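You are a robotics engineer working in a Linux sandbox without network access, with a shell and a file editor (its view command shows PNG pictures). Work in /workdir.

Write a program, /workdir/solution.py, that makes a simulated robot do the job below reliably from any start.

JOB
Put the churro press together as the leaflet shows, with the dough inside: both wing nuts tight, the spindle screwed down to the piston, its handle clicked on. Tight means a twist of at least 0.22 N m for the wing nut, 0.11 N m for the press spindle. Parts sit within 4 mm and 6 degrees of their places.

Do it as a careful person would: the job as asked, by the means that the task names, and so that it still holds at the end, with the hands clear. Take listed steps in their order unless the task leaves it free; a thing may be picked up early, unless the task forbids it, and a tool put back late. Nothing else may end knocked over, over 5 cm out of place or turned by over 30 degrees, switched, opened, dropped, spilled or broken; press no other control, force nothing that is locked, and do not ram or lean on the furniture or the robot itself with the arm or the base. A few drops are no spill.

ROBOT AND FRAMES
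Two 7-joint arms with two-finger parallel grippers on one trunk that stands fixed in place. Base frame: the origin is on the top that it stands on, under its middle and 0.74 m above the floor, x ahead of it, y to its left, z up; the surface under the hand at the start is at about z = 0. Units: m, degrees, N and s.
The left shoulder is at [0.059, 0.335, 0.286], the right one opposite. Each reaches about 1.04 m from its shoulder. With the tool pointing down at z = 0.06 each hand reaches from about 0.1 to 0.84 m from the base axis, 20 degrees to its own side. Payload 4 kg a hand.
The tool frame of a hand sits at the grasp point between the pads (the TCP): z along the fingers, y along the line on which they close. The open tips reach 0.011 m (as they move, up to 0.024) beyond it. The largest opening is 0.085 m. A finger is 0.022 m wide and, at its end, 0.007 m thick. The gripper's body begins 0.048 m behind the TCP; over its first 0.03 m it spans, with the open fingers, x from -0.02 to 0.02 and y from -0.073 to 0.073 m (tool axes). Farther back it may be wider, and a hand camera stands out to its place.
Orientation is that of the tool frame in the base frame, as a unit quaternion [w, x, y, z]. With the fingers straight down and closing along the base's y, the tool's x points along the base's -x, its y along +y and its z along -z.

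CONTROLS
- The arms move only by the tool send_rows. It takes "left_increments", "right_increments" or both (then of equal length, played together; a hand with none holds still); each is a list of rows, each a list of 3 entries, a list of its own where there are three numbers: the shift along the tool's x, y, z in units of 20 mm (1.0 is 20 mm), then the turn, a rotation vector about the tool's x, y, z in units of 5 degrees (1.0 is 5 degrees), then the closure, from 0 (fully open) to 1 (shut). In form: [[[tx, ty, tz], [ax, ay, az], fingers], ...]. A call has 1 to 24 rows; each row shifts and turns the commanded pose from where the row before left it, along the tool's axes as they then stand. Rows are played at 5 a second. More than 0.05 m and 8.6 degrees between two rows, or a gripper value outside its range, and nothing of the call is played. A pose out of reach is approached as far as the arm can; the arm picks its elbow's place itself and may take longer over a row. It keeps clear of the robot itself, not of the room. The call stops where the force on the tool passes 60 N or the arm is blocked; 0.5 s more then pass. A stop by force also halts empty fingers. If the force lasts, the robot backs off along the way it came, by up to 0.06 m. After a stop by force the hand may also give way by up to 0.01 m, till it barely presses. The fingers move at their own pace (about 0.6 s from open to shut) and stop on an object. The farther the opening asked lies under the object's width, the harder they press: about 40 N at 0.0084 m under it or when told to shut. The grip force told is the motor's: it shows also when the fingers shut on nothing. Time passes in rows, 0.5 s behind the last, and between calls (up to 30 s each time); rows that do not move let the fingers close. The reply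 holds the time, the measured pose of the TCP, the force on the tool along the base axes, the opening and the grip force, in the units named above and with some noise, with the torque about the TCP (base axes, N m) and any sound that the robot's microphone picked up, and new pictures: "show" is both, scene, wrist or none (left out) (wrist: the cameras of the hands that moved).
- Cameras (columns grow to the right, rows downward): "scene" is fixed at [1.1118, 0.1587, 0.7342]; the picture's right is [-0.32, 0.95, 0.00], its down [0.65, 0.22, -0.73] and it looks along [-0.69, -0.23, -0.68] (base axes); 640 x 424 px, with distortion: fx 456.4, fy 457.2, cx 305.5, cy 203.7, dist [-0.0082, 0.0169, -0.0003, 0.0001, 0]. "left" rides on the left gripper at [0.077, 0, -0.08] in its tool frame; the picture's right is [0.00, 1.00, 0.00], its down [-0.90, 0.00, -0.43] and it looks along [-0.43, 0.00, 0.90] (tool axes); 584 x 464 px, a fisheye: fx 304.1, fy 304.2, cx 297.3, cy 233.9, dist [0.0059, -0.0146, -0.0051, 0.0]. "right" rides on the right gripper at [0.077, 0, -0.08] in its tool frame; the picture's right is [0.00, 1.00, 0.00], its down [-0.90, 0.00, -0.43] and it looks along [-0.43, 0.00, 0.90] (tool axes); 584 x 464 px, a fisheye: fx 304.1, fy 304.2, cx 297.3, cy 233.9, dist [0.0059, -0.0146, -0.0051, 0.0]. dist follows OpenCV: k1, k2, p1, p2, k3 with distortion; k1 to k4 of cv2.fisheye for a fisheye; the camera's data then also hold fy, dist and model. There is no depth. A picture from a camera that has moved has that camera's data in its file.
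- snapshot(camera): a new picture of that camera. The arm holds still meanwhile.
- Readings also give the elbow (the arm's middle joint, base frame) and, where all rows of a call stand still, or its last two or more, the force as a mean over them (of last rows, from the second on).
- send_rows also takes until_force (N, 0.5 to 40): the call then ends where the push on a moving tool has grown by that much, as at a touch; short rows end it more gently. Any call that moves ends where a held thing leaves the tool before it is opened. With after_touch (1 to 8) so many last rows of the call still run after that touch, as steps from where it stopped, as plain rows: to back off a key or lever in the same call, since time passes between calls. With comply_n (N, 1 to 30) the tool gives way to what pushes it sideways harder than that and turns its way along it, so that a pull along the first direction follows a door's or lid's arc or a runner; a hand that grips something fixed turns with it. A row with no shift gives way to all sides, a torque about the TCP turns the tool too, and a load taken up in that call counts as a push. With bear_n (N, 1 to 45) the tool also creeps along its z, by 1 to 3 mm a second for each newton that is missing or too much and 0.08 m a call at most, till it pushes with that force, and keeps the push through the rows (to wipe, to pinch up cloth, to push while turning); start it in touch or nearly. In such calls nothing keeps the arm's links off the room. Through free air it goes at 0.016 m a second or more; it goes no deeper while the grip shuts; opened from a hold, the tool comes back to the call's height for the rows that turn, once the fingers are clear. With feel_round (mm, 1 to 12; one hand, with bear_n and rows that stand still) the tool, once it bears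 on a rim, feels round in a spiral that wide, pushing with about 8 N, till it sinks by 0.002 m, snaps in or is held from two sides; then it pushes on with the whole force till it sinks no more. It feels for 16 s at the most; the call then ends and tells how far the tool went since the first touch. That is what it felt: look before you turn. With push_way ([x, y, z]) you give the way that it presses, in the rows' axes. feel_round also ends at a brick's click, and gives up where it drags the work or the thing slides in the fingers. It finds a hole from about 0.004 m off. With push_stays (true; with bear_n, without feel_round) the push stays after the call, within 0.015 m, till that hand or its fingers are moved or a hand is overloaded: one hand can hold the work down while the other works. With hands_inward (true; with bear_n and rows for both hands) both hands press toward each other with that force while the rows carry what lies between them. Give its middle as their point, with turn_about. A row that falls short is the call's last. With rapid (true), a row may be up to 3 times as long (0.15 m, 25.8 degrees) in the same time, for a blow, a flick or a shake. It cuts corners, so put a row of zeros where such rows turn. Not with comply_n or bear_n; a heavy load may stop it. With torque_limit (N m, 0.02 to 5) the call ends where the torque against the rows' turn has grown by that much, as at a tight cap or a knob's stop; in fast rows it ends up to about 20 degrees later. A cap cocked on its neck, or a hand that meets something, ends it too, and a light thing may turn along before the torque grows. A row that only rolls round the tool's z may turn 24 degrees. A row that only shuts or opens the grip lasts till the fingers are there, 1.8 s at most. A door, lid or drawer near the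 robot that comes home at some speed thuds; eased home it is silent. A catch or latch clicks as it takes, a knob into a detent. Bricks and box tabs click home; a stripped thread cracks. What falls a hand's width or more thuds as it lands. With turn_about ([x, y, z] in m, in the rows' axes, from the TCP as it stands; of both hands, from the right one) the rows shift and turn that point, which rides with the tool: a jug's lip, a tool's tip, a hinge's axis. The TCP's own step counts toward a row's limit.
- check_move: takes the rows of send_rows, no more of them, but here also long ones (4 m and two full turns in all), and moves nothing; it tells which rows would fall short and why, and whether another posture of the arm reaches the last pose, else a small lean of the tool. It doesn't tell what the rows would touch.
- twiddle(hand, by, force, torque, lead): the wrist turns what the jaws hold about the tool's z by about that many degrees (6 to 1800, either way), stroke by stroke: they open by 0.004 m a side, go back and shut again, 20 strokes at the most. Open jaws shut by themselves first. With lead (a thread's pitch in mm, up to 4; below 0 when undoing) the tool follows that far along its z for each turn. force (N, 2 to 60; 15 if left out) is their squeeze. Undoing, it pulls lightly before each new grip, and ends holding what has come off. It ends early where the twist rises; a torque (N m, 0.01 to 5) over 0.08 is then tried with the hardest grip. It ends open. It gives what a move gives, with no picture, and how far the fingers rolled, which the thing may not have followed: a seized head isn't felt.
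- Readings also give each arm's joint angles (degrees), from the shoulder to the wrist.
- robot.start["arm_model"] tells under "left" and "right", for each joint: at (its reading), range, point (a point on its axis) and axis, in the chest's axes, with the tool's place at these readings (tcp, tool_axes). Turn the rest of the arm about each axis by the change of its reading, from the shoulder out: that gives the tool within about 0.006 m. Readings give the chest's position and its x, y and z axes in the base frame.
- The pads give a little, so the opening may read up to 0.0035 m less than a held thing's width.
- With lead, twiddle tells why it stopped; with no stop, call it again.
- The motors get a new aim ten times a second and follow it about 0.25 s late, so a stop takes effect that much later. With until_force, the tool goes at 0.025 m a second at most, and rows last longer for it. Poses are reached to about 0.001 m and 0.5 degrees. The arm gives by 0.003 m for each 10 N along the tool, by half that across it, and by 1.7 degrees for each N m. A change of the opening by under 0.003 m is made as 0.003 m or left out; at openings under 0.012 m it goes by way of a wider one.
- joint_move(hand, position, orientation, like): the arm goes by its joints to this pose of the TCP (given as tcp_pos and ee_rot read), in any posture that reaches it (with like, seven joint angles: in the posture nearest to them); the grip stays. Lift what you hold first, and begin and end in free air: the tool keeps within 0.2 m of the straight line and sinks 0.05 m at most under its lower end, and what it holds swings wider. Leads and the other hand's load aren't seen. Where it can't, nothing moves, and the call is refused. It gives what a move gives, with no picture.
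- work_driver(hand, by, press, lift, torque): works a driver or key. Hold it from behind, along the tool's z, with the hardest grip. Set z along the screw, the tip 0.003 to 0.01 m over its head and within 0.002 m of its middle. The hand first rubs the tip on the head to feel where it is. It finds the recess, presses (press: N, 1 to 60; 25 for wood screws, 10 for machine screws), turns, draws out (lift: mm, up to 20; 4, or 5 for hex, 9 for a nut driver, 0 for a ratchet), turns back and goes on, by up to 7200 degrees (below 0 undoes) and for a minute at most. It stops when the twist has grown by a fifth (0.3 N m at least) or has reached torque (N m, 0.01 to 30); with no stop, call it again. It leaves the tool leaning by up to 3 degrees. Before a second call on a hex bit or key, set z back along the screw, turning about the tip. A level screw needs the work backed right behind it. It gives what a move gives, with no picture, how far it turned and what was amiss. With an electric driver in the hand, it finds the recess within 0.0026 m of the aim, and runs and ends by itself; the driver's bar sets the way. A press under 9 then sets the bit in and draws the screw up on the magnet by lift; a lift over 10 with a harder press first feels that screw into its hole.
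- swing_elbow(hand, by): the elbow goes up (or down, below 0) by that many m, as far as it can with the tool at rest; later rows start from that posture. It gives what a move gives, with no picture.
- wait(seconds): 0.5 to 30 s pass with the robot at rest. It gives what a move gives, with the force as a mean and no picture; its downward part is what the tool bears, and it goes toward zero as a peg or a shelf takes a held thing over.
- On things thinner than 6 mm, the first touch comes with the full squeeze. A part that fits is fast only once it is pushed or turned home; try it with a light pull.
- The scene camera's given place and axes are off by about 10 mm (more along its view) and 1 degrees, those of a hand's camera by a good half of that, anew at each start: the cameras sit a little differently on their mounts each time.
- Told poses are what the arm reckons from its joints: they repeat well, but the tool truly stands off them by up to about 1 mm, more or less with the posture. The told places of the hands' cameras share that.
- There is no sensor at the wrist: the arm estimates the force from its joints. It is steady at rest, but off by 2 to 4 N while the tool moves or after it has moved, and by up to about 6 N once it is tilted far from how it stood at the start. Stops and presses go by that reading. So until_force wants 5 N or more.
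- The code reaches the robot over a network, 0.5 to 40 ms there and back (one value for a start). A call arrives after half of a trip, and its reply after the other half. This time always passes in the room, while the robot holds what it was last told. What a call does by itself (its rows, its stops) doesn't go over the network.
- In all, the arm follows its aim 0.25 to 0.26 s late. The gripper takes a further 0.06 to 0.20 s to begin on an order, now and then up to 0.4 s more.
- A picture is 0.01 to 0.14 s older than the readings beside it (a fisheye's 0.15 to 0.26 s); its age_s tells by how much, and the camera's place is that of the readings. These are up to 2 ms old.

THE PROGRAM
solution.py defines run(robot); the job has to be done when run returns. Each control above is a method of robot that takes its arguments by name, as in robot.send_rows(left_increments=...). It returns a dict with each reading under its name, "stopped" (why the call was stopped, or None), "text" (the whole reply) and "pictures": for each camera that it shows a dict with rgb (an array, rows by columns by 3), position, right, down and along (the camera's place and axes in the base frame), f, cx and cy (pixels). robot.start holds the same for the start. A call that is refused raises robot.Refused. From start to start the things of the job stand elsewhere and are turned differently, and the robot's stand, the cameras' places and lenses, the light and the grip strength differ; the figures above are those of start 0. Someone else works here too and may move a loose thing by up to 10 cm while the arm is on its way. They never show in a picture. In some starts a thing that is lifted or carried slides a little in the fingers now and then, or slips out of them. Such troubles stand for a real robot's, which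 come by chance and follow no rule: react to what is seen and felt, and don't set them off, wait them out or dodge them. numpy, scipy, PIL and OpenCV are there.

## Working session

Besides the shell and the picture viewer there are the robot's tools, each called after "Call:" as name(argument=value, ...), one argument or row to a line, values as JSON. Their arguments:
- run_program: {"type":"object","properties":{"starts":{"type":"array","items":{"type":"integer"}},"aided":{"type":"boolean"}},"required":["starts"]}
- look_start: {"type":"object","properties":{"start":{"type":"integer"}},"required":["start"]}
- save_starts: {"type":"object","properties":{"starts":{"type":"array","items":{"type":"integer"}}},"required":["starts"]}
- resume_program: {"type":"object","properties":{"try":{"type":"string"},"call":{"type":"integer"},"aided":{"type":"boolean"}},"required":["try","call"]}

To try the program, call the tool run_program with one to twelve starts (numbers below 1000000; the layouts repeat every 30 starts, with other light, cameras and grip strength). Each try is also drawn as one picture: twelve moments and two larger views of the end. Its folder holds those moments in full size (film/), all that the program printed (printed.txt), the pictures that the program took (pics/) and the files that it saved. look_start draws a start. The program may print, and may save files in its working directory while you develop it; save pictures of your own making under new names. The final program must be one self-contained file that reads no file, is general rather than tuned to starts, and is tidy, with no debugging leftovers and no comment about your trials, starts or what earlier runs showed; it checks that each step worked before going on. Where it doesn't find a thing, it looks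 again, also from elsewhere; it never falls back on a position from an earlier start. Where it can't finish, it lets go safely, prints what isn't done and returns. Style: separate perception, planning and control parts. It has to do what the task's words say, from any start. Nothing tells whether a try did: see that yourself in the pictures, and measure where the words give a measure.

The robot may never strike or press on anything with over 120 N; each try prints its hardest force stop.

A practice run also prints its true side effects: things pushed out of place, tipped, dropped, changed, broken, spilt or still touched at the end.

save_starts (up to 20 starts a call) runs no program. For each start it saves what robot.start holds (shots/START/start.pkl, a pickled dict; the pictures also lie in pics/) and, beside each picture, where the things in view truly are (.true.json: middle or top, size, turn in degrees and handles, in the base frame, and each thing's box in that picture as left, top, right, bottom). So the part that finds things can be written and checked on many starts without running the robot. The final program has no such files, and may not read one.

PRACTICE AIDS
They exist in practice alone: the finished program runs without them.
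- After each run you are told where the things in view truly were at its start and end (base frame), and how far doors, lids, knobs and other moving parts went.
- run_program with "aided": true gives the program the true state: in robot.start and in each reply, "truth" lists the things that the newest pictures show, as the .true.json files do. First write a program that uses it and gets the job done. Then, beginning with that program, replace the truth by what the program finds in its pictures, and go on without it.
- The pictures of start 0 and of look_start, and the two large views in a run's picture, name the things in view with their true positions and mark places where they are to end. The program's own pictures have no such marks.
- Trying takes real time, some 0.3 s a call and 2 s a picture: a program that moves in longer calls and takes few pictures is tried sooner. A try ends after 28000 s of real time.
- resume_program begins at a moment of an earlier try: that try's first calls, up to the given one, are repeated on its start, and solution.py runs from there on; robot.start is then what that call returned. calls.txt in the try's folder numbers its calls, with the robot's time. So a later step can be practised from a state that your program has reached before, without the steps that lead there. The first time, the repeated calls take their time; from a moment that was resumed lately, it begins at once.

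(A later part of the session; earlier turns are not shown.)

```bash
cd /workdir; cat src/1_models.py
```

```text
"""Puts the churro press together with two arms and their wrist cameras.

The file has five parts: the models of the things, perception, planning, arm control and the job itself.
Poses are 4 x 4 matrices in the base frame; a thing's own frame has its origin in the middle of its foot.
"""
from contextlib import suppress
from dataclasses import dataclass
from functools import lru_cache
from itertools import product
from operator import itemgetter

import cv2
import numpy as np
from numpy.lib.stride_tricks import sliding_window_view
from numpy.linalg import inv, norm
from scipy.ndimage import gaussian_filter, gaussian_filter1d
from scipy.spatial.transform import Rotation

MM = 0.001
SIDES = ("left", "right")
OTHER = {"left": "right", "right": "left"}


class Setback(Exception):
    """A step did not come off; it may be tried again."""


class Refusal(Setback):
    """The robot did not take an order."""


class Astray(Setback):
    """The part does not stand where it can be taken in the usual way."""


class Slipped(Setback):
    """The held thing has left the fingers."""

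    def __init__(self, thing):
        super().__init__("it slipped out of the fingers")
        self.thing = thing


class Stuck(Exception):
    """The job cannot go on."""


# ======================================================================================================
# Geometry and models
# ======================================================================================================

def frame(position=(0, 0, 0), rotation=np.eye(3)):
    pose = np.eye(4)
    pose[:3, :3], pose[:3, 3] = rotation, position
    return pose


def shift(x=0.0, y=0.0, z=0.0):
    return frame((x, y, z))


def turn(axis, degrees):
    return frame(rotation=Rotation.from_euler(axis, degrees, degrees=True).as_matrix())


def nudge(six):
    """The pose given by a shift and a rotation vector."""
    return frame(six[:3], Rotation.from_rotvec(six[3:]).as_matrix())


def carry(pose, points):
    return np.asarray(points) @ pose[:3, :3].T + pose[:3, 3]


def raised(pose, by):
    return shift(z=by) @ pose


def backed(tool, by):
    return tool @ shift(z=-by)


def at_height(pose, z):
    return raised(pose, z - pose[2, 3])


def wrap(degrees):
    return (degrees + 180.0) % 360.0 - 180.0


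def heading(pose):
    return np.degrees(np.arctan2(pose[1, 0], pose[0, 0]))


def slant(pose):
    return np.degrees(np.arccos(np.clip(pose[2, 2], -1, 1)))


def apart(a, b):
    """Distance and angle in degrees between two poses."""
    return norm(a[:3, 3] - b[:3, 3]), np.degrees(Rotation.from_matrix(a[:3, :3].T @ b[:3, :3]).magnitude())


def towards(origin, goal):
    """A frame at the origin whose z points at the goal."""
    return frame(origin, Rotation.align_vectors([np.subtract(goal, origin)], [(0, 0, 1)])[0].as_matrix())


def upright(pose):
    return shift(*pose[:3, 3]) @ turn("z", heading(pose))


def circle(x, y, z, radius):
    """Points and tangents along a level circle."""
    angle = np.linspace(0, 2 * np.pi, int(np.clip(2800 * radius, 20, 64)), endpoint=False)
    c, s, zero = np.cos(angle), np.sin(angle), 0 * angle
    return np.stack([x + radius * c, y + radius * s, z + zero], 1), np.stack([-s, c, zero], 1)


def line(a, b):
    """Points and tangents along a straight edge, short of its ends."""
    a, way = np.array(a), np.subtract(b, a)
    along = np.linspace(0.12, 0.88, int(np.clip(250 * norm(way), 3, 18)))
    return a + along[:, None] * way, np.tile(way / norm(way), (len(along), 1))


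def slab(start, way, low, high):
    """The stretch of each ray that lies between two planes."""
    way = np.where(np.abs(way) < 1e-9, 1e-9, way)
    a, b = (low - start) / way, (high - start) / way
    return np.minimum(a, b), np.maximum(a, b)


class Round:
    """An upright cylinder or tube, given in mm.

    edges names the lines that show in a picture: t top, f foot, b and u the bore's upper and under mouth, s sides.
    """

    def __init__(self, radius, foot, top, edges="", colour=None, bore=0, x=0):
        self.radius, self.foot, self.top, self.bore, self.x = (MM * v for v in (radius, foot, top, bore, x))
        self.edges, self.colour = edges, colour

    def lines(self, letters, eye=None):
        rings = {"t": (self.top, self.radius), "f": (self.foot, self.radius),
                 "b": (self.top, self.bore), "u": (self.foot, self.bore)}
        found = [circle(self.x, 0, *rings[letter]) for letter in letters if letter in rings]
        if "s" in letters and np.hypot(eye[0] - self.x, eye[1]) > 1.3 * self.radius:
            towards = np.arctan2(eye[1], eye[0] - self.x)
            spread = np.arccos(self.radius / np.hypot(eye[0] - self.x, eye[1]))
            for angle in (towards - spread, towards + spread):
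                x, y = self.x + self.radius * np.cos(angle), self.radius * np.sin(angle)
                found.append(line((x, y, self.foot), (x, y, self.top)))
        return found

    def face(self):
        return circle(self.x, 0, self.top, (self.radius + max(self.bore, 0.3 * self.radius)) / 2)[0][::2]

    def distance(self, points):
        return np.maximum(np.hypot(points[:, 0] - self.x, points[:, 1]) - self.radius,
                          np.maximum(self.foot - points[:, 2], points[:, 2] - self.top))

    def stops(self, start, way, grow):
        """Which of the rays from start to start + way pass through it."""
        flat, flat_way = start[:, :2] - (self.x, 0), way[:, :2]
        a, b = (flat_way ** 2).sum(1) + 1e-12, (flat * flat_way).sum(1)

        def inside(radius):
            half = np.sqrt(np.maximum(b * b - a * ((flat ** 2).sum(1) - radius ** 2), 0))
            return (-b - half) / a, (-b + half) / a

        low, high = slab(start[:, 2], way[:, 2], self.foot - grow, self.top + grow)
        enters, leaves = inside(self.radius + grow)
        enters, leaves = np.maximum(np.maximum(low, enters), 0), np.minimum(np.minimum(high, leaves), 1)
        hit = enters < leaves
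        if self.bore:
            opens, closes = inside(self.bore - grow)
            hit &= (enters < opens) | (leaves > closes)
        return hit


class Block:
    """A box between the given limits in mm; edges as for Round."""

    def __init__(self, xs, ys, zs, edges="", colour=None):
        self.low, self.high = MM * np.sort(np.array([xs, ys, zs], float)).T
        self.foot, self.top, self.edges, self.colour = self.low[2], self.high[2], edges, colour

    def lines(self, letters, eye=None):
        (x0, y0, _), (x1, y1, _) = self.low, self.high
        corners = [(x0, y0), (x1, y0), (x1, y1), (x0, y1)]
        level = [line((*corners[i - 1], z), (*corners[i], z))
                 for letter, z in (("t", self.top), ("f", self.foot)) if letter in letters for i in range(4)]
        return level + [line((*corner, self.foot), (*corner, self.top)) for corner in corners if "s" in letters]

    def face(self):
        middle, size = (self.low + self.high) / 2, self.high - self.low
        xs, ys = (middle[i] + size[i] * np.linspace(-0.38, 0.38, count) if count > 1 else middle[i:i + 1]
                  for i, count in enumerate(np.clip(size[:2] / (6, 14) / MM, (4, 1), 7).astype(int)))
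        return np.array([(x, y, self.top) for x in xs for y in ys])

    def distance(self, points):
        return np.maximum(self.low - points, points - self.high).max(1)

    def stops(self, start, way, grow):
        enters, leaves = slab(start, way, self.low - grow, self.high + grow)
        return np.maximum(enters.max(1), 0) < np.minimum(leaves.min(1), 1)


class Laid:
    """A shape that is stretched, turned and shifted by a matrix."""

    def __init__(self, shape, matrix):
        self.shape, self.matrix, self.back = shape, matrix, inv(matrix)
        self.edges, self.colour = shape.edges, shape.colour

    def lines(self, letters, eye=(0, 0, 0)):
        return [(carry(self.matrix, points), tangents @ self.matrix[:3, :3].T)
                for points, tangents in self.shape.lines(letters, carry(self.back, eye))]

    def face(self):
        return carry(self.matrix, self.shape.face())

    def stops(self, start, way, grow):
        return self.shape.stops(carry(self.back, start), way @ self.back[:3, :3].T, grow)


@dataclass(frozen=True, eq=False)
class Model:
    """What a thing looks like. A round one has no heading; the others look alike after half a turn."""
    shapes: tuple
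    is_round: bool = False

    @property
    def height(self):
        return max(shape.top for shape in self.shapes)


@dataclass(eq=False)
class Thing:
    model: Model
    pose: np.ndarray
    worth: float = 0.0    # how well it fitted the picture it was last seen in, from 0 to 1

    @property
    def place(self):
        return self.pose[:3, 3]


def moved(things, by):
    return [Thing(thing.model, by @ thing.pose) for thing in things]


def facing(thing, yaw):
    """The thing's pose, given the heading nearest to yaw among those at which it looks the same."""
    by = wrap(yaw - heading(thing.pose))
    return thing.pose @ turn("z", by if thing.model.is_round else 180 * (abs(by) > 90))


@lru_cache(maxsize=64)
def surface(model):
    """Points spread over the tops and sides of a model."""
    points = []
    for shape in model.shapes:
        rim = np.vstack([found for found, _ in shape.lines("t")])[::2]
        points += [shape.face(), *(rim - (0, 0, down) for down in np.arange(0, shape.top - shape.foot, 0.012))]
    return np.vstack(points)


@lru_cache(maxsize=64)
def rims(model):
    """Points along all level edges of a model."""
    return np.vstack([points for shape in model.shapes for points, _ in shape.lines("tf")])


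def middle_of(model):
    return (rims(model).min(0) + rims(model).max(0)) / 2


@lru_cache(maxsize=64)
def core(model):
    """Some points that lie within a model's outline from whatever side it is seen."""
    return 0.25 * middle_of(model) + 0.75 * rims(model)[::max(1, len(rims(model)) // 20)]


def surfaces(things):
    return np.vstack([carry(thing.pose, surface(thing.model)) for thing in things])


def clearance(things, points):
    """The least distance, up to 4 cm, from these things to these points; below zero where one is inside."""
    least = 0.04
    for thing in things:
        near, edges = carry(inv(thing.pose), points), rims(thing.model)
        near = near[((near > edges.min(0) - 0.04) & (near < edges.max(0) + 0.04)).all(1)]
        if len(near):
            least = min(least, *(shape.distance(near).min() for shape in thing.model.shapes))
    return least


def room_between(some, others):
    return min(clearance(some, surfaces(others)), clearance(others, surfaces(some)))


STUD = 55
STAND = Model((
    Block((-85, 85), (-70, 70), (0, 11.6), "tf", "red"),
    Round(34.3, 53, 73.4, "tb", bore=30.2), Round(31, 53, 62.5, "b", bore=17),
    *(shape for x in (-STUD, STUD) for shape in (
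        Round(11, 48, 66, x=x), Block((0.6 * x, x), (-7, 7), (53, 63)),
        Round(7.2, 12, 66, x=x), Round(7.2, 66, 176.8, "ts", x=x), Round(3.9, 177, 203.5, "ts", x=x)))))
NOZZLE = Model((
    Round(27.6, 0, 3.7, "t", "brass", bore=23), Round(23.2, 4, 17.9, "ts", bore=17.9),
    Round(21.5, 17, 20.1, "b", "brass", bore=17.9), Round(18, 0, 4.9, "b", "brass", bore=12)), True)
BARREL = Model((Round(27.4, 0, 87.2, "tbs", bore=23.9),), True)
DOUGH = Model((Round(21.7, 2.8, 43, "tf"), Round(21.9, 4, 41, "s"), Round(19, 41, 45, "", "cream")), True)
PISTON = Model((Round(23.4, 1, 11.5, "tf", "pale", bore=9), Round(8.9, 11.5, 46.4, "ts", "pale")), True)
CROSSBAR = Model((
    Block((-70, 70), (-14.9, 14.9), (0.3, 13.7), "tf"), Round(10.9, 0, 14.8, "tb", "brass", bore=6.4),
    *(shape for x in (-1, 1) for shape in (
        Round(4.7, 13, 13.9, "t", x=x * STUD), Block((15 * x, 48 * x), (-14, 14), (12, 13.8), "", "pale")))))
NUT = Model((
    Round(8.3, 0.7, 11.5, "tfbs", "brass", bore=4.4),
    *(shape for x in (-1, 1) for shape in (
        Block((8 * x, 14 * x), (-2, 2), (2, 14)), Block((13.5 * x, 17.9 * x), (-1.9, 1.9), (8, 18.8), "t", "brass")))))
SPINDLE = Model((
    Round(5.9, 0, 22), Round(5.9, 22, 46, "s"), Round(14.6, 47, 58.2, "ts", "busy", bore=5), Round(4.8, 58, 70, "s"),
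    Round(3.7, 70, 71.5, "t")), True)
HANDLE = Model((
    Round(11.7, 0.1, 16.5, "fs"), Round(10.1, 16.5, 20.3, "t", "black"),
    *(Block((12 * x, 53.8 * x), (-7.6, 7.6), (4.3, 14.9), "tf", "black") for x in (-1, 1))))
LEAFLET = Model((
    *(Block((-210, 210), (0.53 * z - 97, 0.53 * z - 95), (0, z), "t" * (z in (1, 265)), "pale") for z in range(1, 266, 33)),
    *(Block((75, 165), (0.53 * z - 97, 0.53 * z - 95), (0, z), "", "red") for z in (18, 62))))
ARM_BASE = Model((Round(70, 0, 600),))

# The parts with the edges that show from any side, for when they have fallen.
WING = shift(12.3 * MM, 0, 11 * MM) @ turn("y", -56) @ turn("x", 90) @ np.diag([1.3, 0.7, 1, 1])
LEVER = shift(z=10 * MM) @ turn("y", 90) @ np.diag([0.78, 1, 1, 1])
ALL_ROUND = {
    NOZZLE: Model((Round(27.6, 0, 3.7, "tfs", "brass"), Round(23.1, 4, 19, "tbs", "brass", bore=17.9)), True),
    BARREL: Model((Round(27.4, 0.4, 87.6, "tfbus", bore=23.9),), True),
    DOUGH: Model((Round(21.8, 0.8, 44.2, "tfs", "cream"),), True),
    PISTON: Model((Round(23.3, 0.3, 11.7, "tfs", "pale"), Round(8.9, 11.7, 47, "ts", "pale")), True),
    CROSSBAR: Model((
        Block((-70, 70), (-14.9, 14.9), (0.1, 13.9), "tfs", "pale"), Round(10.9, 0, 14.8, "tbu", "brass", bore=6.4),
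        *(Round(4.7, 0.1, 13.9, "tf", x=x) for x in (-STUD, STUD)))),
    NUT: Model((
        Round(8.3, 0.2, 11.8, "tfbus", "brass", bore=4.2),
        *(Laid(Round(7.5, -1.9, 1.9, "tf", "brass"), turn("z", yaw) @ WING) for yaw in (0, 180)))),
    SPINDLE: Model((Round(5.7, 0.3, 45, "fs", "busy"), Round(14.6, 45, 58, "tfs"), Round(4.8, 58, 71.5, "ts")), True),
    HANDLE: Model((
        Round(11.8, 0.2, 17, "fus", "black", bore=5), Round(10.4, 16.5, 20, "t"),
        *(Laid(Round(8.2, 12, 54.5, "ts", "black"), turn("z", yaw) @ LEVER) for yaw in (0, 180)))),
}

TRAY_FLOOR = 4 * MM
FULL_GAP = 85.5 * MM
DOWN = frame(rotation=np.diag([-1.0, 1.0, -1.0]))


def tip_reach(gap):
    """How far the finger tips stand out beyond the TCP: they swing on arcs."""
    return -0.033 + np.sqrt(0.0575 ** 2 - (gap / 2 - 0.0055) ** 2)


@lru_cache(maxsize=64)
def jaws(gap):
    """The front of the hand, which shows in its own camera, in the tool frame."""
    half, tip = gap / 2 / MM, tip_reach(gap) / MM
    fingers = (shape for y in (-1, 1) for shape in (
        Block((-11, 11), (y * half, y * (half + 8)), (tip - 12, tip)),
        Block((-12, 12), (y * half, y * (half + 20)), (tip - 42, tip - 12)),
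        Block((-20, 20), (y * (half + 1), y * 75), (-100, tip - 42))))
    return Model((*fingers, Block((-20, 20), (-45, 45), (-100, -48)), Round(37.5, -140, -72)))


@lru_cache(maxsize=64)
def gripper(gap):
    """The whole hand with its camera and wrist, in the tool frame."""
    return Model((*jaws(gap).shapes, Block((-56, -30), (-20, 20), (-118, -82)), Block((35, 98), (-16, 16), (-139, -84)),
                  Block((35, 70), (-45, 45), (-162, -139)), Round(47, -360, -140)))


@dataclass(frozen=True)
class Part:
    """How a part is held and where it goes. Lengths in mm; heights on the stand are those of the part's foot."""
    name: str
    model: Model
    width: float          # across the place where it is gripped
    tips: float           # height of the finger tips over its foot
    guide: str            # the thing that centres it
    entry: float          # height at which it meets its guide
    release: float        # height at which it is let go
    seat: float           # height at which it ends
    x: float = 0          # offset along the line of the posts
    squeeze: float = 0    # opening that holds it; 0 is the full grip
    spread: float = 24    # extra opening for the approach
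    pitch: float = 0      # of its thread
    twist: float = 0      # N m that the wrist must be seen to shed as it lets go of the tightened part
    on_dough: bool = False

    @property
    def rest(self):
        """The height at which it comes to rest when it is let go."""
        return self.release if self.pitch else self.seat

    @property
    def ways_round(self):
        """The headings on the stand at which it may be put in."""
        return range(0, 360, 15 if self.model.is_round or self.pitch else 180)


PARTS = (
    Part("nozzle", NOZZLE, 45.7, 12, "stand", 73.4, 63, 63),
    Part("barrel", BARREL, 54.8, 63, "nozzle", 83, 67, 67, spread=22),
    Part("dough", DOUGH, 44.4, 31, "barrel", 155, 127, 83, squeeze=40.3, on_dough=True),
    Part("piston", PISTON, 17.7, 31, "barrel", 155, 130, 128, on_dough=True),
    Part("crossbar", CROSSBAR, 29.9, 2.5, "stand", 205, 178, 178),
    Part("first wing nut", NUT, 16.7, 2.5, "stand", 205, 199.5, 192, x=STUD, pitch=1.25, twist=0.3),
    Part("second wing nut", NUT, 16.7, 2.5, "stand", 205, 199.5, 192, x=-STUD, pitch=1.25, twist=0.3),
    Part("spindle", SPINDLE, 29.6, 45, "crossbar", 192, 186.5, 176, pitch=1.75, twist=0.18),
    Part("handle", HANDLE, 24, 2.5, "spindle", 248, 237, 236),
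)

# Other places by which a fallen part can be picked up: the width, x and z there (mm) and the way that the pads close.
ALONG, ACROSS, UPRIGHT = (1, 0, 0), (0, 1, 0), (0, 0, 1)
PINCHES = {
    NOZZLE: [(55.2, 0, 2, ACROSS)],
    BARREL: [(54.8, 0, 22, ACROSS)],
    DOUGH: [(44.4, 0, 19, ACROSS)],
    PISTON: [(46.6, 0, 6, ACROSS)],
    CROSSBAR: [(29.9, 35, 7, ACROSS), (29.9, 50, 7, ACROSS), (14, 45, 7, UPRIGHT)],
    NUT: [(12.5, 17, 18, (0.83, 0, -0.56)), (38, 0, 13, ALONG)],
    SPINDLE: [(11.7, 0, 25, ACROSS), (11.7, 0, 18, ACROSS)],
    HANDLE: [(16, 38, 10, ACROSS), (12.5, 44, 10, UPRIGHT)],
}
REVERSIBLE = (BARREL, DOUGH, HANDLE)
```

```bash
cd /workdir; cat src/2_perception.py
```

```text
# ======================================================================================================
# Perception
# ======================================================================================================

# Each colour is a range of brightness, of red over green and of yellow over blue (logarithms, the table is 0).
COLOURS = {
    "red": ((-3, 0.3), (0.3, 3), (-0.1, 1.2)),
    "brass": ((-2.5, 0.6), (0, 0.6), (0.38, 5)),
    "cream": ((-1.0, 0.7), (0, 0.2), (0.11, 0.45)),
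    "pale": ((-0.75, 0.8), (-0.12, 0.05), (-0.17, -0.02)),
    "black": ((-4, -0.75), (-0.4, 0.15), (-0.4, 0.15)),
    "tray": ((-1.0, 0), (-0.3, -0.08), (-0.38, -0.14)),
}
GOOD_FIT = 0.55
SURE_FIT = 0.68
FEWEST_POINTS = 18
TILE = 0.035    # how far from a spot a fallen part is looked for

# How far a fit may move a thing along and turn it about its own axes (m, radians).
ON_TABLE = np.array([0.006, 0.006, 0.0015, 0.004, 0.004, 0.15])
ON_PRESS = np.array([0.004, 0.004, 0.001, 0.004, 0.004, 0.05])
IN_HAND = np.array([0.002, 0.002, 0.0004, 0.004, 0.006, 0.02])
UNCALIBRATED = np.array([0.012, 0.012, 0.015, 0.04, 0.04, 0.1])
LOOSELY = np.array([0.006, 0.006, 0.006, 0.08, 0.08, 0.2])
TUMBLED = np.array([0.008, 0.008, 0.008, 0.15, 0.15, 0.15])
MOUNT = np.array([0.006, 0.006, 0.006, 0.012, 0.012, 0.012])


class Camera:
    """What is learnt about one camera: the colour of the table in its pictures and how it sits on its mount."""

    def __init__(self, picture):
        pixels = np.log(picture["rgb"][::4, ::4].reshape(-1, 3) + 1.0)
        light = pixels.mean(1)
        pixels = pixels[(light >= np.percentile(light, 75)) & (light <= np.percentile(light, 97))]
        warmth = pixels[:, 0] - pixels[:, 2]
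        low, high = np.percentile(warmth, [45, 90])
        self.white = np.exp(np.median(pixels[(warmth >= low) & (warmth <= high)], 0))
        self.mount = np.eye(4)


class View:
    """One picture, with the hand that shows in it."""

    def __init__(self, picture, camera, hand=None):
        self.picture, self.camera, self.hand = picture, camera, hand
        self.told = frame(picture["position"], np.stack([picture[k] for k in ("right", "down", "along")], 1))
        self.image = ((picture["rgb"] + 1.0) / camera.white).astype(np.float32)

    @property
    def eye(self):
        return (self.told @ self.camera.mount)[:3, 3]

    def project(self, points, mount=None):
        lens, k = self.picture, self.picture["dist"]
        pose = self.told @ (self.camera.mount if mount is None else mount)
        x, y, z = np.moveaxis(carry(inv(pose), points), -1, 0)
        if lens["model"] == "fisheye":
            radius = np.maximum(np.hypot(x, y), 1e-9)
            angle = np.arctan2(radius, z)
            scale = angle * np.polyval([*k[::-1], 1], angle ** 2) / radius
        else:
            z = np.maximum(z, 1e-3)
            scale = np.polyval([k[4], k[1], k[0], 1], np.minimum((x * x + y * y) / (z * z), 2)) / z
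        return np.stack([lens["cx"] + lens["f"] * x * scale, lens["cy"] + lens["fy"] * y * scale], -1)

    def frames(self, pixels):
        size = np.array(self.image.shape[1::-1])
        return (np.abs(pixels - size / 2) < size / 2 - 6).all(-1) & (norm(pixels - size / 2, axis=-1) < 0.55 * size[0])

    def shows(self, points, others=()):
        """Which points lie in the picture with neither the hand nor another thing before them."""
        free = self.frames(self.project(points))
        for thing in [*others, self.hand] if self.hand else others:
            free &= ~hides(thing, points, self.eye, 0.7 * MM)
        return free

    def sample(self, pixels, image=None):
        pixels = np.clip(pixels, -50, 2000).astype(np.float32)
        return cv2.remap(self.image if image is None else image, pixels[..., 0], pixels[..., 1], cv2.INTER_LINEAR,
                         borderMode=cv2.BORDER_REPLICATE)

    def top_view(self, grid, plane):
        """The picture as it would look from straight above this plane if everything in it lay on the plane."""
        pixels = self.project(carry(plane, np.dstack([grid, np.zeros(grid.shape[:2])])))
        inside = self.frames(pixels)
        step = np.median(norm(np.diff(pixels, axis=0), axis=2)[inside[1:]]) if inside[1:].any() else 1
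        return self.sample(pixels, cv2.GaussianBlur(self.image, (0, 0), max(0.5, 0.4 * step))), inside


def hides(thing, points, eye, grow):
    to_own = inv(thing.pose)
    start = carry(to_own, points)
    way = carry(to_own, eye) - start
    return np.any([shape.stops(start, way, grow) for shape in thing.model.shapes], 0)


def has_colour(image, colour):
    """1 where the image has that colour, else 0. "busy" is the restless look of knurled steel."""
    if colour == "busy":
        grey = image.mean(-1)
        mean, square = cv2.blur(grey, (5, 5)), cv2.blur(grey * grey, (5, 5))
        return ((square - mean * mean > (0.1 * mean) ** 2) & (image[..., 0] < 1.25 * image[..., 2])).astype(np.float32)
    red, green, blue = np.moveaxis(np.log(np.maximum(image, 1e-3)), -1, 0)
    values = ((red + green + blue) / 3, red - green, (red + green) / 2 - blue)
    return np.all([(v > low) & (v < high) for v, (low, high) in zip(values, COLOURS[colour])], 0).astype(np.float32)


def square_grid(centre, radius, step):
    line_up = np.arange(-round(radius / step), round(radius / step) + 1) * step
    return np.stack(np.meshgrid(centre[0] + line_up, centre[1] + line_up, indexing="ij"), -1)


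def edge_directions(image):
    """The direction of the edge at each pixel as cosine and sine of twice its angle, faded where it is weak."""
    along_x, along_y = (cv2.Sobel(np.sqrt(image), cv2.CV_32F, dx, dy) / 8 for dx, dy in ((0, 1), (1, 0)))
    xx, yy, xy = (along_x ** 2).sum(2), (along_y ** 2).sum(2), (along_x * along_y).sum(2)
    strength = xx + yy + 0.03 ** 2
    return (xx - yy) / strength, 2 * xy / strength


def propose(model, view, centre, radius, z, count, yaws=range(0, 180, 4)):
    """The likeliest upright poses within a square, from the model's level edges and colours."""
    step = max(1.5 * MM, 0.012 * max(norm(shape.lines("t")[0][0][0, :2]) for shape in model.shapes) * 2.2)
    rim = int(norm(rims(model)[:, :2], axis=1).max() / step) + 12
    grid = square_grid(centre, radius + rim * step, step)
    size = len(grid) - 2 * rim
    edges, paints = [], []
    for shape in model.shapes:
        lines = shape.lines([letter for letter in shape.edges if letter in "tb"])
        if lines or shape.colour:
            image, inside = view.top_view(grid, shift(z=z + shape.top))
            cosine, sine = (channel * inside for channel in edge_directions(image))
            edges += [(cosine, sine, point, tangent) for points, tangents in lines
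                      for point, tangent in zip(points[::2], tangents[::2])]
            if shape.colour:
                paint = has_colour(image, shape.colour) * inside
                paints += [(paint, point) for point in shape.face()]
    best, best_yaw = np.full((size, size), -np.inf), np.zeros((size, size))
    for yaw in [0] if model.is_round else yaws:
        spin = turn("z", yaw)[:2, :2]

        def window(channel, point):
            i, j = rim + np.rint(spin @ point[:2] / step).astype(int)
            return channel[i:i + size, j:j + size]

        score = np.zeros((size, size), np.float32)
        for cosine, sine, point, tangent in edges:
            angle = 2 * (np.arctan2(tangent[1], tangent[0]) + np.radians(yaw))
            score -= window(cosine, point) * float(np.cos(angle) / len(edges))
            score -= window(sine, point) * float(np.sin(angle) / len(edges))
        for paint, point in paints:
            score += window(paint, point) / len(paints)
        best_yaw[score > best] = yaw
        best = np.maximum(best, score)
    poses, near = [], int(0.012 / step)
    for _ in range(count):
        i, j = np.unravel_index(np.argmax(best), best.shape)
        poses.append(shift(*grid[rim + i, rim + j], z) @ turn("z", best_yaw[i, j]))
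        best[max(0, i - near):i + near + 1, max(0, j - near):j + near + 1] = -np.inf
    return poses


@dataclass
class Trace:
    """Points of a model's outline and the edges of one picture that they are paired with."""
    view: View
    points: np.ndarray
    pixels: np.ndarray
    normals: np.ndarray
    weights: np.ndarray

    def misses(self, pose, mount=None):
        return ((self.view.project(carry(pose, self.points), mount) - self.pixels) * self.normals).sum(1)

    def hits(self, pose):
        return (np.abs(self.misses(pose)) < 1.1) * np.minimum(1, 3 * self.weights)


def near_edges(model, eye):
    """Points and tangents along the edges that the model does not itself hide from an eye in its own frame."""
    lines = [found for shape in model.shapes for found in shape.lines(shape.edges, eye)]
    points, tangents = (np.vstack(column) for column in zip(*lines))
    seen = ~hides(Thing(model, np.eye(4)), points, eye, -0.3 * MM)
    return points[seen], tangents[seen]


def outline(thing, view, others):
    """The points of the thing's outline that the view shows, in its own frame, their pixels and normals there."""
    points, tangents = near_edges(thing.model, carry(inv(thing.pose), view.eye))
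    world = carry(thing.pose, points)
    seen = view.shows(world, others)
    pixels = view.project(world[seen])
    along = view.project(carry(thing.pose, points + 1e-4 * tangents)[seen]) - pixels
    return points[seen], pixels, along[:, ::-1] * (-1, 1) / (norm(along, axis=1, keepdims=True) + 1e-12)


def edge_peaks(view, pixels, normals, span):
    """Steps across an outline and, for each of its points, how sure it is that an edge lies at each step."""
    steps = np.arange(-span - 2, span + 2.01, 0.25)
    across, along = pixels[:, None] + normals[:, None] * steps[:, None], normals[:, None, ::-1] * (1, -1)
    profile = sum(view.sample(across + k * along) for k in (-1, 0, 1)) / 3
    slope = 4 * norm(gaussian_filter1d(profile, 2.8, axis=1, order=1), axis=2)
    slope /= np.sqrt(gaussian_filter1d(profile.mean(2), 8, axis=1))
    peak = (slope >= np.roll(slope, 1, 1)) & (slope > np.roll(slope, -1, 1)) & (np.abs(steps) <= span)
    excess = np.maximum(slope - 0.02, 0)
    return steps, peak * excess / (excess + 0.04)


def trace(thing, view, others, span=2):
    """Pairs each visible point of the thing's outline with an edge within span pixels."""
    points, pixels, normals = outline(thing, view, others)
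    if len(points) == 0:
        return Trace(view, points, pixels, normals, np.zeros(0))
    steps, peaks = edge_peaks(view, pixels, normals, span)
    pick = np.argmax(peaks * np.exp(-0.85 * (steps / span) ** 2), 1)
    return Trace(view, points, pixels + normals * steps[pick, None], normals, peaks[np.arange(len(points)), pick])


def sweep(thing, view, others, slack):
    """Tries all shifts and headings within the slack and gives the one that puts most of the outline on edges."""
    points, pixels, normals = outline(thing, view, others)
    if len(points) == 0:
        return np.zeros(6)
    found = Trace(view, points, pixels, normals, None)
    rates = np.stack([found.misses(thing.pose @ nudge(1e-5 * unit)) / 1e-5 for unit in np.eye(6)])
    travel = np.sqrt((rates ** 2).mean(1)) * slack
    span = min(np.ceil(np.abs(rates.T * slack).sum(1).max()), 40)
    steps, peaks = edge_peaks(view, pixels, normals, span)
    best, rows = np.zeros(6), np.arange(len(points))
    counts = np.clip(np.rint(travel / 0.8), 0, (9, 9, 3, 0, 0, 3)).astype(int)
    reach = slack * (counts > 0)
    for _ in range(2):
        pace = reach / np.maximum(counts, 1)
        blur = max(0.7, 0.5 * (pace * travel / np.maximum(slack, 1e-9)).max())
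        merit = gaussian_filter1d(peaks, 4 * blur, axis=1) * 10 * blur
        tries = np.stack(np.meshgrid(*(np.arange(-n, n + 1) for n in counts)), -1).reshape(-1, 6) * pace + best
        index = np.clip(np.rint((tries @ rates - steps[0]) * 4), 0, len(steps) - 1).astype(int)
        score = np.minimum(merit, 1)[rows, index].mean(1) - 0.03 * ((tries / np.maximum(slack, 1e-9)) ** 2).sum(1)
        best, reach, counts = tries[np.argmax(score)], pace * 1.5, np.minimum(counts, 3)
    return best


def solve(misses, weights, slack, values, tolerance):
    """Robust least squares; slack tells how far each value is expected to stray from zero.

    Neighbouring edge points share their errors, so together they count only as a few dozen would.
    """
    for _ in range(3):
        miss = misses(values)
        slope = np.stack([(misses(values + 1e-5 * unit) - miss) / 1e-5 for unit in np.eye(len(values))], 1)
        trust = weights / (1 + (miss / tolerance) ** 2) * 400 / max(len(miss), 40)
        firmness = 1 / np.maximum(slack, 1e-6) ** 2
        values = values - np.linalg.solve(slope.T * trust @ slope + np.diag(firmness),
                                          slope.T * trust @ miss + firmness * values)
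    return values


def quality(thing, view, others):
    """From 0 to 1: how much of the outline lies on edges."""
    found = trace(thing, view, others)
    return found.hits(thing.pose).mean() if len(found.points) >= FEWEST_POINTS else 0.0


def likeness(thing, view, others):
    """From 0.2 to 1: how much of the thing's faces has its colour."""
    shares = []
    for shape in thing.model.shapes:
        if shape.colour in COLOURS:
            face = carry(thing.pose, shape.face())
            face = face[view.shows(face, others) & ~hides(thing, face, view.eye, -0.3 * MM)]
            if len(face):
                shares += list(has_colour(view.sample(view.project(face)[None]), shape.colour)[0])
    return min(1, 0.2 + np.mean(shares)) if shares else 1


def fit(thing, view, others, slack):
    """The thing, moved so that its outline lies on the picture's edges."""
    slack = slack * [1, 1, 1, 1, 1, not thing.model.is_round]
    values = sweep(thing, view, others, slack)
    for _ in range(2):
        found = trace(Thing(thing.model, thing.pose @ nudge(values)), view, others)
        if len(found.points) < FEWEST_POINTS:
            return Thing(thing.model, thing.pose)
        values = solve(lambda v: found.misses(thing.pose @ nudge(v)), found.weights, slack / 2, values, 0.6)
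    moved = Thing(thing.model, thing.pose @ nudge(values))
    moved.worth = quality(moved, view, others)
    return moved


def share_shown(thing, view, others):
    """How much of the thing's top the view shows."""
    tops = [points for shape in thing.model.shapes if shape.edges for points, _ in shape.lines("t")]
    return view.shows(carry(thing.pose, np.vstack(tops)), others).mean()


def search(model, view, centre, radius, z, others):
    """Things of this model that stand upright at about height z near the centre."""
    fits = [fit(Thing(model, pose), view, others, ON_TABLE) for pose in propose(model, view, centre, radius, z, 3)]
    for thing in fits:
        thing.worth *= likeness(thing, view, others)
    return [thing for thing in fits if thing.worth > GOOD_FIT and share_shown(thing, view, others) > 0.6]


def patches(views, colour, centre, radius):
    """Middles and areas of the patches of one colour on the table, the largest first."""
    step = 5 * MM
    grid = square_grid(centre, radius, step)
    votes, seen = 0, 0
    for view in views:
        image, inside = view.top_view(grid, shift(z=TRAY_FLOOR))
        if view.hand:
            inside &= ~hides(view.hand, np.insert(grid.reshape(-1, 2), 2, 0, 1), view.eye, 0).reshape(inside.shape)
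        votes, seen = votes + has_colour(image, colour) * inside, seen + inside
    mask = cv2.morphologyEx((votes > 0.45 * seen).astype(np.uint8), cv2.MORPH_OPEN, np.ones((3, 3)))
    _, _, stats, middles = cv2.connectedComponentsWithStats(mask)
    found = [(grid[0, 0] + step * middle[::-1], area * step ** 2) for middle, area in zip(middles[1:], stats[1:, 4])]
    return sorted(found, key=lambda patch: -patch[1])


def calibrate(camera, sightings, bench):
    """Finds the camera's mount from pictures of the stand that were taken with the hand turned differently.

    Each sighting is a view and the stand as fitted to that view alone. Gives the stand and the worst quality.
    """
    guess = bench.stand.pose
    stands = [Thing(STAND, facing(stand, heading(guess))) for _, stand in sightings]
    views = [view for view, _ in sightings]
    slack, values = np.r_[0.02, 0.02, 0.0005, 0.002, 0.002, 0.1, MOUNT], np.zeros(12)
    traces = [trace(stand, view, bench.parts_on(stand)) for view, stand in zip(views, stands)]
    for tolerance in (20, 3, 0.7, 0.5, 0.5):
        values = solve(lambda v: np.concatenate([t.misses(guess @ nudge(v[:6]), nudge(v[6:])) for t in traces]),
                       4 * np.concatenate([t.weights for t in traces]), slack, values, tolerance)
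        stand, camera.mount = Thing(STAND, guess @ nudge(values[:6])), nudge(values[6:])
        if tolerance < 3:
            traces = [trace(stand, view, bench.parts_on(stand)) for view in views]
    return stand, min(quality(stand, view, bench.parts_on(stand)) for view in views)


def lengths(points, eye):
    """How much of an outline (mm) each of its points stands for; lines that the eye sees close together count once."""
    distances = norm(points - eye, axis=1, keepdims=True)
    rays = (points - eye) / distances
    return 5.5 / np.exp((rays @ rays.T - 1) * (distances / (2.2 * MM)) ** 2).sum(1)


def aspects(model):
    """Turns about its middle that bring each side of the model to the top."""
    for polar in range(0, 181, 12):
        count = 1 if model.is_round else max(1, round(14 * np.sin(np.radians(polar))))
        yield from (turn("x", polar) @ turn("z", 180 * k / count) @ shift(*-middle_of(model)) for k in range(count))


def propose_fallen(model, view, spot):
    """For each attitude of a model that lies on the level of the spot, its score and its likeliest pose."""
    size, colour = np.ptp(rims(model), axis=0), model.shapes[0].colour
    sight = towards(spot + (0, 0, size.min() / 2), view.eye)
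    distance, step = norm(view.eye - sight[:3, 3]), max(1 * MM, size.max() / 70)
    rim = int(0.8 * norm(size) / step)
    image, inside = view.top_view(square_grid((0, 0), TILE + rim * step, step), sight)
    width = len(image) - 2 * rim
    edges = np.float32(edge_directions(image)) * inside
    edges = gaussian_filter(edges, (0, 1, 1)) - 0.7 * gaussian_filter(edges, (0, 3, 3))
    paint = has_colour(image, colour) * inside if colour else np.zeros(inside.shape, np.float32)
    windows = sliding_window_view(np.array([*edges, paint]), (width, width), axis=(1, 2))
    spins = [turn("z", yaw) for yaw in np.linspace(0, 360, int(np.clip(700 * size.max(), 36, 90)), endpoint=False)]
    for aspect in aspects(model):
        eye = carry(inv(aspect), (0, 0, distance))
        points, tangents = near_edges(model, eye)
        weights = lengths(points, eye)
        for pose in (spin @ aspect for spin in spins):
            height = -(carry(pose, rims(model)) @ sight[2, :3]).min()
            if height > max(size.min() / 2 + 0.02, size[2] / 2 + 0.012):
                continue
            rise = (height - size.min() / 2) / sight[2, 2]

            def cells(own):
                seen = carry(pose, own)
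                return seen[:, :2] * (distance / (distance - rise - seen[:, 2:]) / step)

            def under(own):
                return np.clip(np.rint(cells(own)).astype(int) + rim, 0, 2 * rim).T

            along = cells(points + 1e-4 * tangents) - cells(points)
            angle = 2 * np.arctan2(along[:, 1], along[:, 0])
            wanted = np.float32([np.cos(angle), np.sin(angle)] * weights / -weights.sum())
            score = (np.tensordot(wanted, windows[(slice(2), *under(points))]) - 0.05) * np.sqrt(weights.sum())
            score *= 0.5 + windows[(2, *under(core(model)))].mean(0)
            cell = np.unravel_index(np.argmax(score), score.shape)
            offset = (np.array(cell) - width // 2) * step * (distance - rise) / distance
            if score[cell] > 0:
                yield score[cell], sight @ nudge([*offset, rise, offset[1] / distance, -offset[0] / distance, 0]) @ pose


def distinct(model, scored, count):
    """The best poses of these, leaving out those that are much like a better one."""
    def alike(between):
        return norm(between[:3, 3]) < 0.008 and slant(between) < 20 and (model.is_round or abs(wrap(2 * heading(between))) < 40)

    poses = []
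    for _, pose in sorted(scored, key=lambda entry: -entry[0]):
        if len(poses) < count and not any(alike(inv(pose) @ other) for other in poses):
            poses.append(pose)
    return poses


def fit_to_all(model, pose, views, others):
    """Moves a model in all six ways till its outline lies on the edges of all these views. Gives a score and the thing."""
    slack = TUMBLED * [1, 1, 1, 1, 1, not model.is_round]
    traces = [trace(fit(Thing(model, pose), view, others, TUMBLED), view, others) for view in views]
    values = np.zeros(6)
    for tolerance in (4, 1, 0.6, 0.6):
        values = solve(lambda v: np.concatenate([t.misses(pose @ nudge(v)) for t in traces]),
                       np.concatenate([t.weights for t in traces]), slack, values, tolerance)
        thing = Thing(model, pose @ nudge(values))
        traces = [trace(thing, view, others) for view in views]
    hits = np.concatenate([t.hits(thing.pose) for t in traces])
    weights = np.concatenate([lengths(carry(thing.pose, t.points), t.view.eye) for t in traces])
    if len(hits) > 2 * FEWEST_POINTS:
        thing.worth = np.average(hits, weights=weights)
    return (thing.worth - 0.35) * weights.sum(), thing


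def polish(model, pose, views, others):
    """As fit_to_all, but it also tries the model tilted a little each way."""
    best = fit_to_all(model, pose, views, others)
    for _ in range(2):
        tilted = [best[1].pose @ turn(axis, degrees) for axis in "xy" for degrees in (-7, 7)]
        best = max(best, *(fit_to_all(model, pose, views, others) for pose in tilted), key=lambda entry: entry[0])
    return best


def fit_pinched(thing, tool, views, others):
    """A part in another hand, which may have swivelled between the pads. It is left as it is if no fit is good."""
    model, pads = ALL_ROUND[thing.model], tool @ shift(z=0.012)
    fits = [fit_to_all(model, pads @ turn("y", degrees) @ inv(pads) @ thing.pose, views, others) for degrees in (0, -15, 15, -30, 30)]
    found = polish(model, max(fits, key=lambda entry: entry[0])[1].pose, views, others)[1]
    return found if found.worth > GOOD_FIT else thing


def is_plausible(thing, views, others):
    """Whether a fallen thing is above the table and outside the others, shows well enough and has its colour."""
    points, colour = carry(thing.pose, core(thing.model)), thing.model.shapes[0].colour
    if carry(thing.pose, rims(thing.model))[:, 2].min() < -6 * MM or clearance(others, points) < -1 * MM:
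        return False
    shown = np.concatenate([view.shows(points, others) for view in views])
    if colour not in COLOURS or shown.mean() < 0.4:
        return shown.mean() >= 0.4
    return np.concatenate([has_colour(view.sample(view.project(points)[None]), colour)[0] for view in views])[shown].mean() > 0.4


def search_fallen(model, views, spots, others):
    """The thing of this model that lies in any attitude near one of these spots, or None."""
    poses = [pose for view in views for pose in distinct(
        model, [entry for spot in spots for entry in propose_fallen(model, view, spot)], 8 + len(spots))]
    fits = [fit_to_all(model, pose, views, others) for pose in poses]
    poses = distinct(model, [(score, thing.pose) for score, thing in fits if is_plausible(thing, views, others)], 3)
    fits = [polish(model, pose, views, others) for pose in poses]
    return max((entry for entry in fits if entry[1].worth > SURE_FIT and is_plausible(entry[1], views, others)),
               key=lambda entry: entry[0], default=(0, None))[1]


def align(view, stand):
    """Shifts the scene camera so that it sees the stand where that is."""
    view.camera.mount = np.eye(4)
    seen = propose(STAND, view, stand.place, 0.06, 0, 1)[0]
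    view.camera.mount = inv(view.told) @ shift(*stand.place - seen[:3, 3]) @ view.told


def find_leaflet(views):
    """The leaflet as the clearest of these pictures of the scene shows it."""
    found = [(Thing(LEAFLET, propose(LEAFLET, view, (0.3, 0), 0.45, 0, 1, range(0, 360, 3))[0]), view) for view in views]
    return max(found, key=lambda entry: likeness(*entry, ()))[0]


def novelties(before, now, known):
    """Places on the table where the scene camera sees something that it did not see before and that is not known."""
    grid, plane = square_grid((0.45, 0), 0.6, 3 * MM), shift(z=0.015)
    (old, inside), (new, _) = before.top_view(grid, plane), now.top_view(grid, plane)
    old, new = (np.log(cv2.GaussianBlur(image, (0, 0), 0.8) + 0.05) for image in (old, new))
    change = norm(new - old - np.median((new - old)[inside], 0), axis=2)
    old_relief, new_relief = (norm(image - cv2.GaussianBlur(image, (0, 0), 8), axis=2) for image in (old, new))
    points = np.insert(grid.reshape(-1, 2), 2, plane[2, 3], 1)
    inside &= ~np.any([hides(thing, points, now.eye, 0.012) for thing in known], 0).reshape(inside.shape)
    fresh = np.clip(np.minimum(change, new_relief) - 0.06, 0, 0.15) * inside * (new_relief > old_relief)
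    fresh, places = cv2.GaussianBlur(fresh, (0, 0), 5), []
    while len(places) < 5 and fresh.max() > 0.01:
        places.append(grid[np.unravel_index(np.argmax(fresh), fresh.shape)])
        fresh[norm(grid - places[-1], axis=2) < 0.06] = 0
    return places


class Bench:
    """What is known of the things on the table."""

    def __init__(self, shoulders):
        self.arm_bases = [Thing(ARM_BASE, shift(*shoulder[:2])) for shoulder in shoulders]
        self.leaflet = []
        self.stand = None
        self.trays = []
        self.loose = []
        self.fitted = {}

    def parts_on(self, stand):
        """The fitted parts as they would lie on this stand."""
        pose = facing(stand, heading(self.stand.pose))
        return [Thing(part.model, pose @ on_stand) for part, on_stand in self.fitted.items()]

    def press(self):
        """The stand and the parts on it, by name."""
        return {"stand": self.stand, **dict(zip((part.name for part in self.fitted), self.parts_on(self.stand)))}

    def things(self, without=None):
        return [thing for thing in [*self.press().values(), *self.loose] if thing is not without]

    def obstacles(self):
        return [*self.things(), *self.leaflet]

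    def top(self):
        return surfaces(self.press().values())[:, 2].max()

    def resting_places(self):
        """Points on and around the press where a fallen part may have come to rest."""
        low = np.insert(square_grid((0, 0), 2 * TILE, 2 * TILE).reshape(-1, 2), 2, 0.008, 1)
        high = [(x * MM, 0, z) for x in (-STUD, 0, STUD) for z in np.arange(0.065, self.top(), 0.03)]
        return carry(self.stand.pose, [*low, *high])

    def seat(self, part, height):
        """Where the part's foot lies at this height (mm) on the stand, centred on what guides it."""
        guide = self.press()[part.guide].pose
        centre = self.stand.pose if part.guide == "stand" else shift(*guide[:2, 3] - self.stand.place[:2]) @ self.stand.pose
        return centre @ shift(part.x * MM, 0, height * MM)

    def see_stand(self, view, held=()):
        """Brings the stand's pose up to date. Tells whether the view showed it."""
        def fitted(pose):
            stand = Thing(STAND, at_height(upright(facing(Thing(STAND, pose), heading(self.stand.pose))), 0))
            return fit(stand, view, [*self.parts_on(stand), *held], ON_PRESS)

        stand = fitted(self.stand.pose)
        if stand.worth < 0.7:
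            stand = max(stand, *map(fitted, propose(STAND, view, self.stand.place, 0.12, 0, 2)), key=lambda s: s.worth)
        if stand.worth > GOOD_FIT:
            self.stand = stand
        return stand.worth > GOOD_FIT

    def see_part(self, part, view, slack, held=()):
        """Fits a part that is on the stand."""
        press = self.press()
        thing = press.pop(part.name)
        return fit(thing, view, [*press.values(), *held], slack)

    def survey(self, view, centre, radius):
        """Brings the loose parts near the centre up to date."""
        wanted = [part.model for part in PARTS if part not in self.fitted]
        press = list(self.press().values())
        unseen = [thing for thing in self.loose
                  if np.abs(thing.place[:2] - centre[:2]).max() > radius or share_shown(thing, view, press) < 0.8]
        found = [thing for model in dict.fromkeys(wanted) for thing in search(model, view, centre, radius, TRAY_FLOOR, press)]
        self.loose = []
        for thing in sorted(found + unseen, key=lambda t: 0.05 * (t in unseen) - t.worth):
            if thing.model in wanted and clearance([thing], surfaces(self.things())) > -1 * MM:
                wanted.remove(thing.model)
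                self.loose.append(thing)
```

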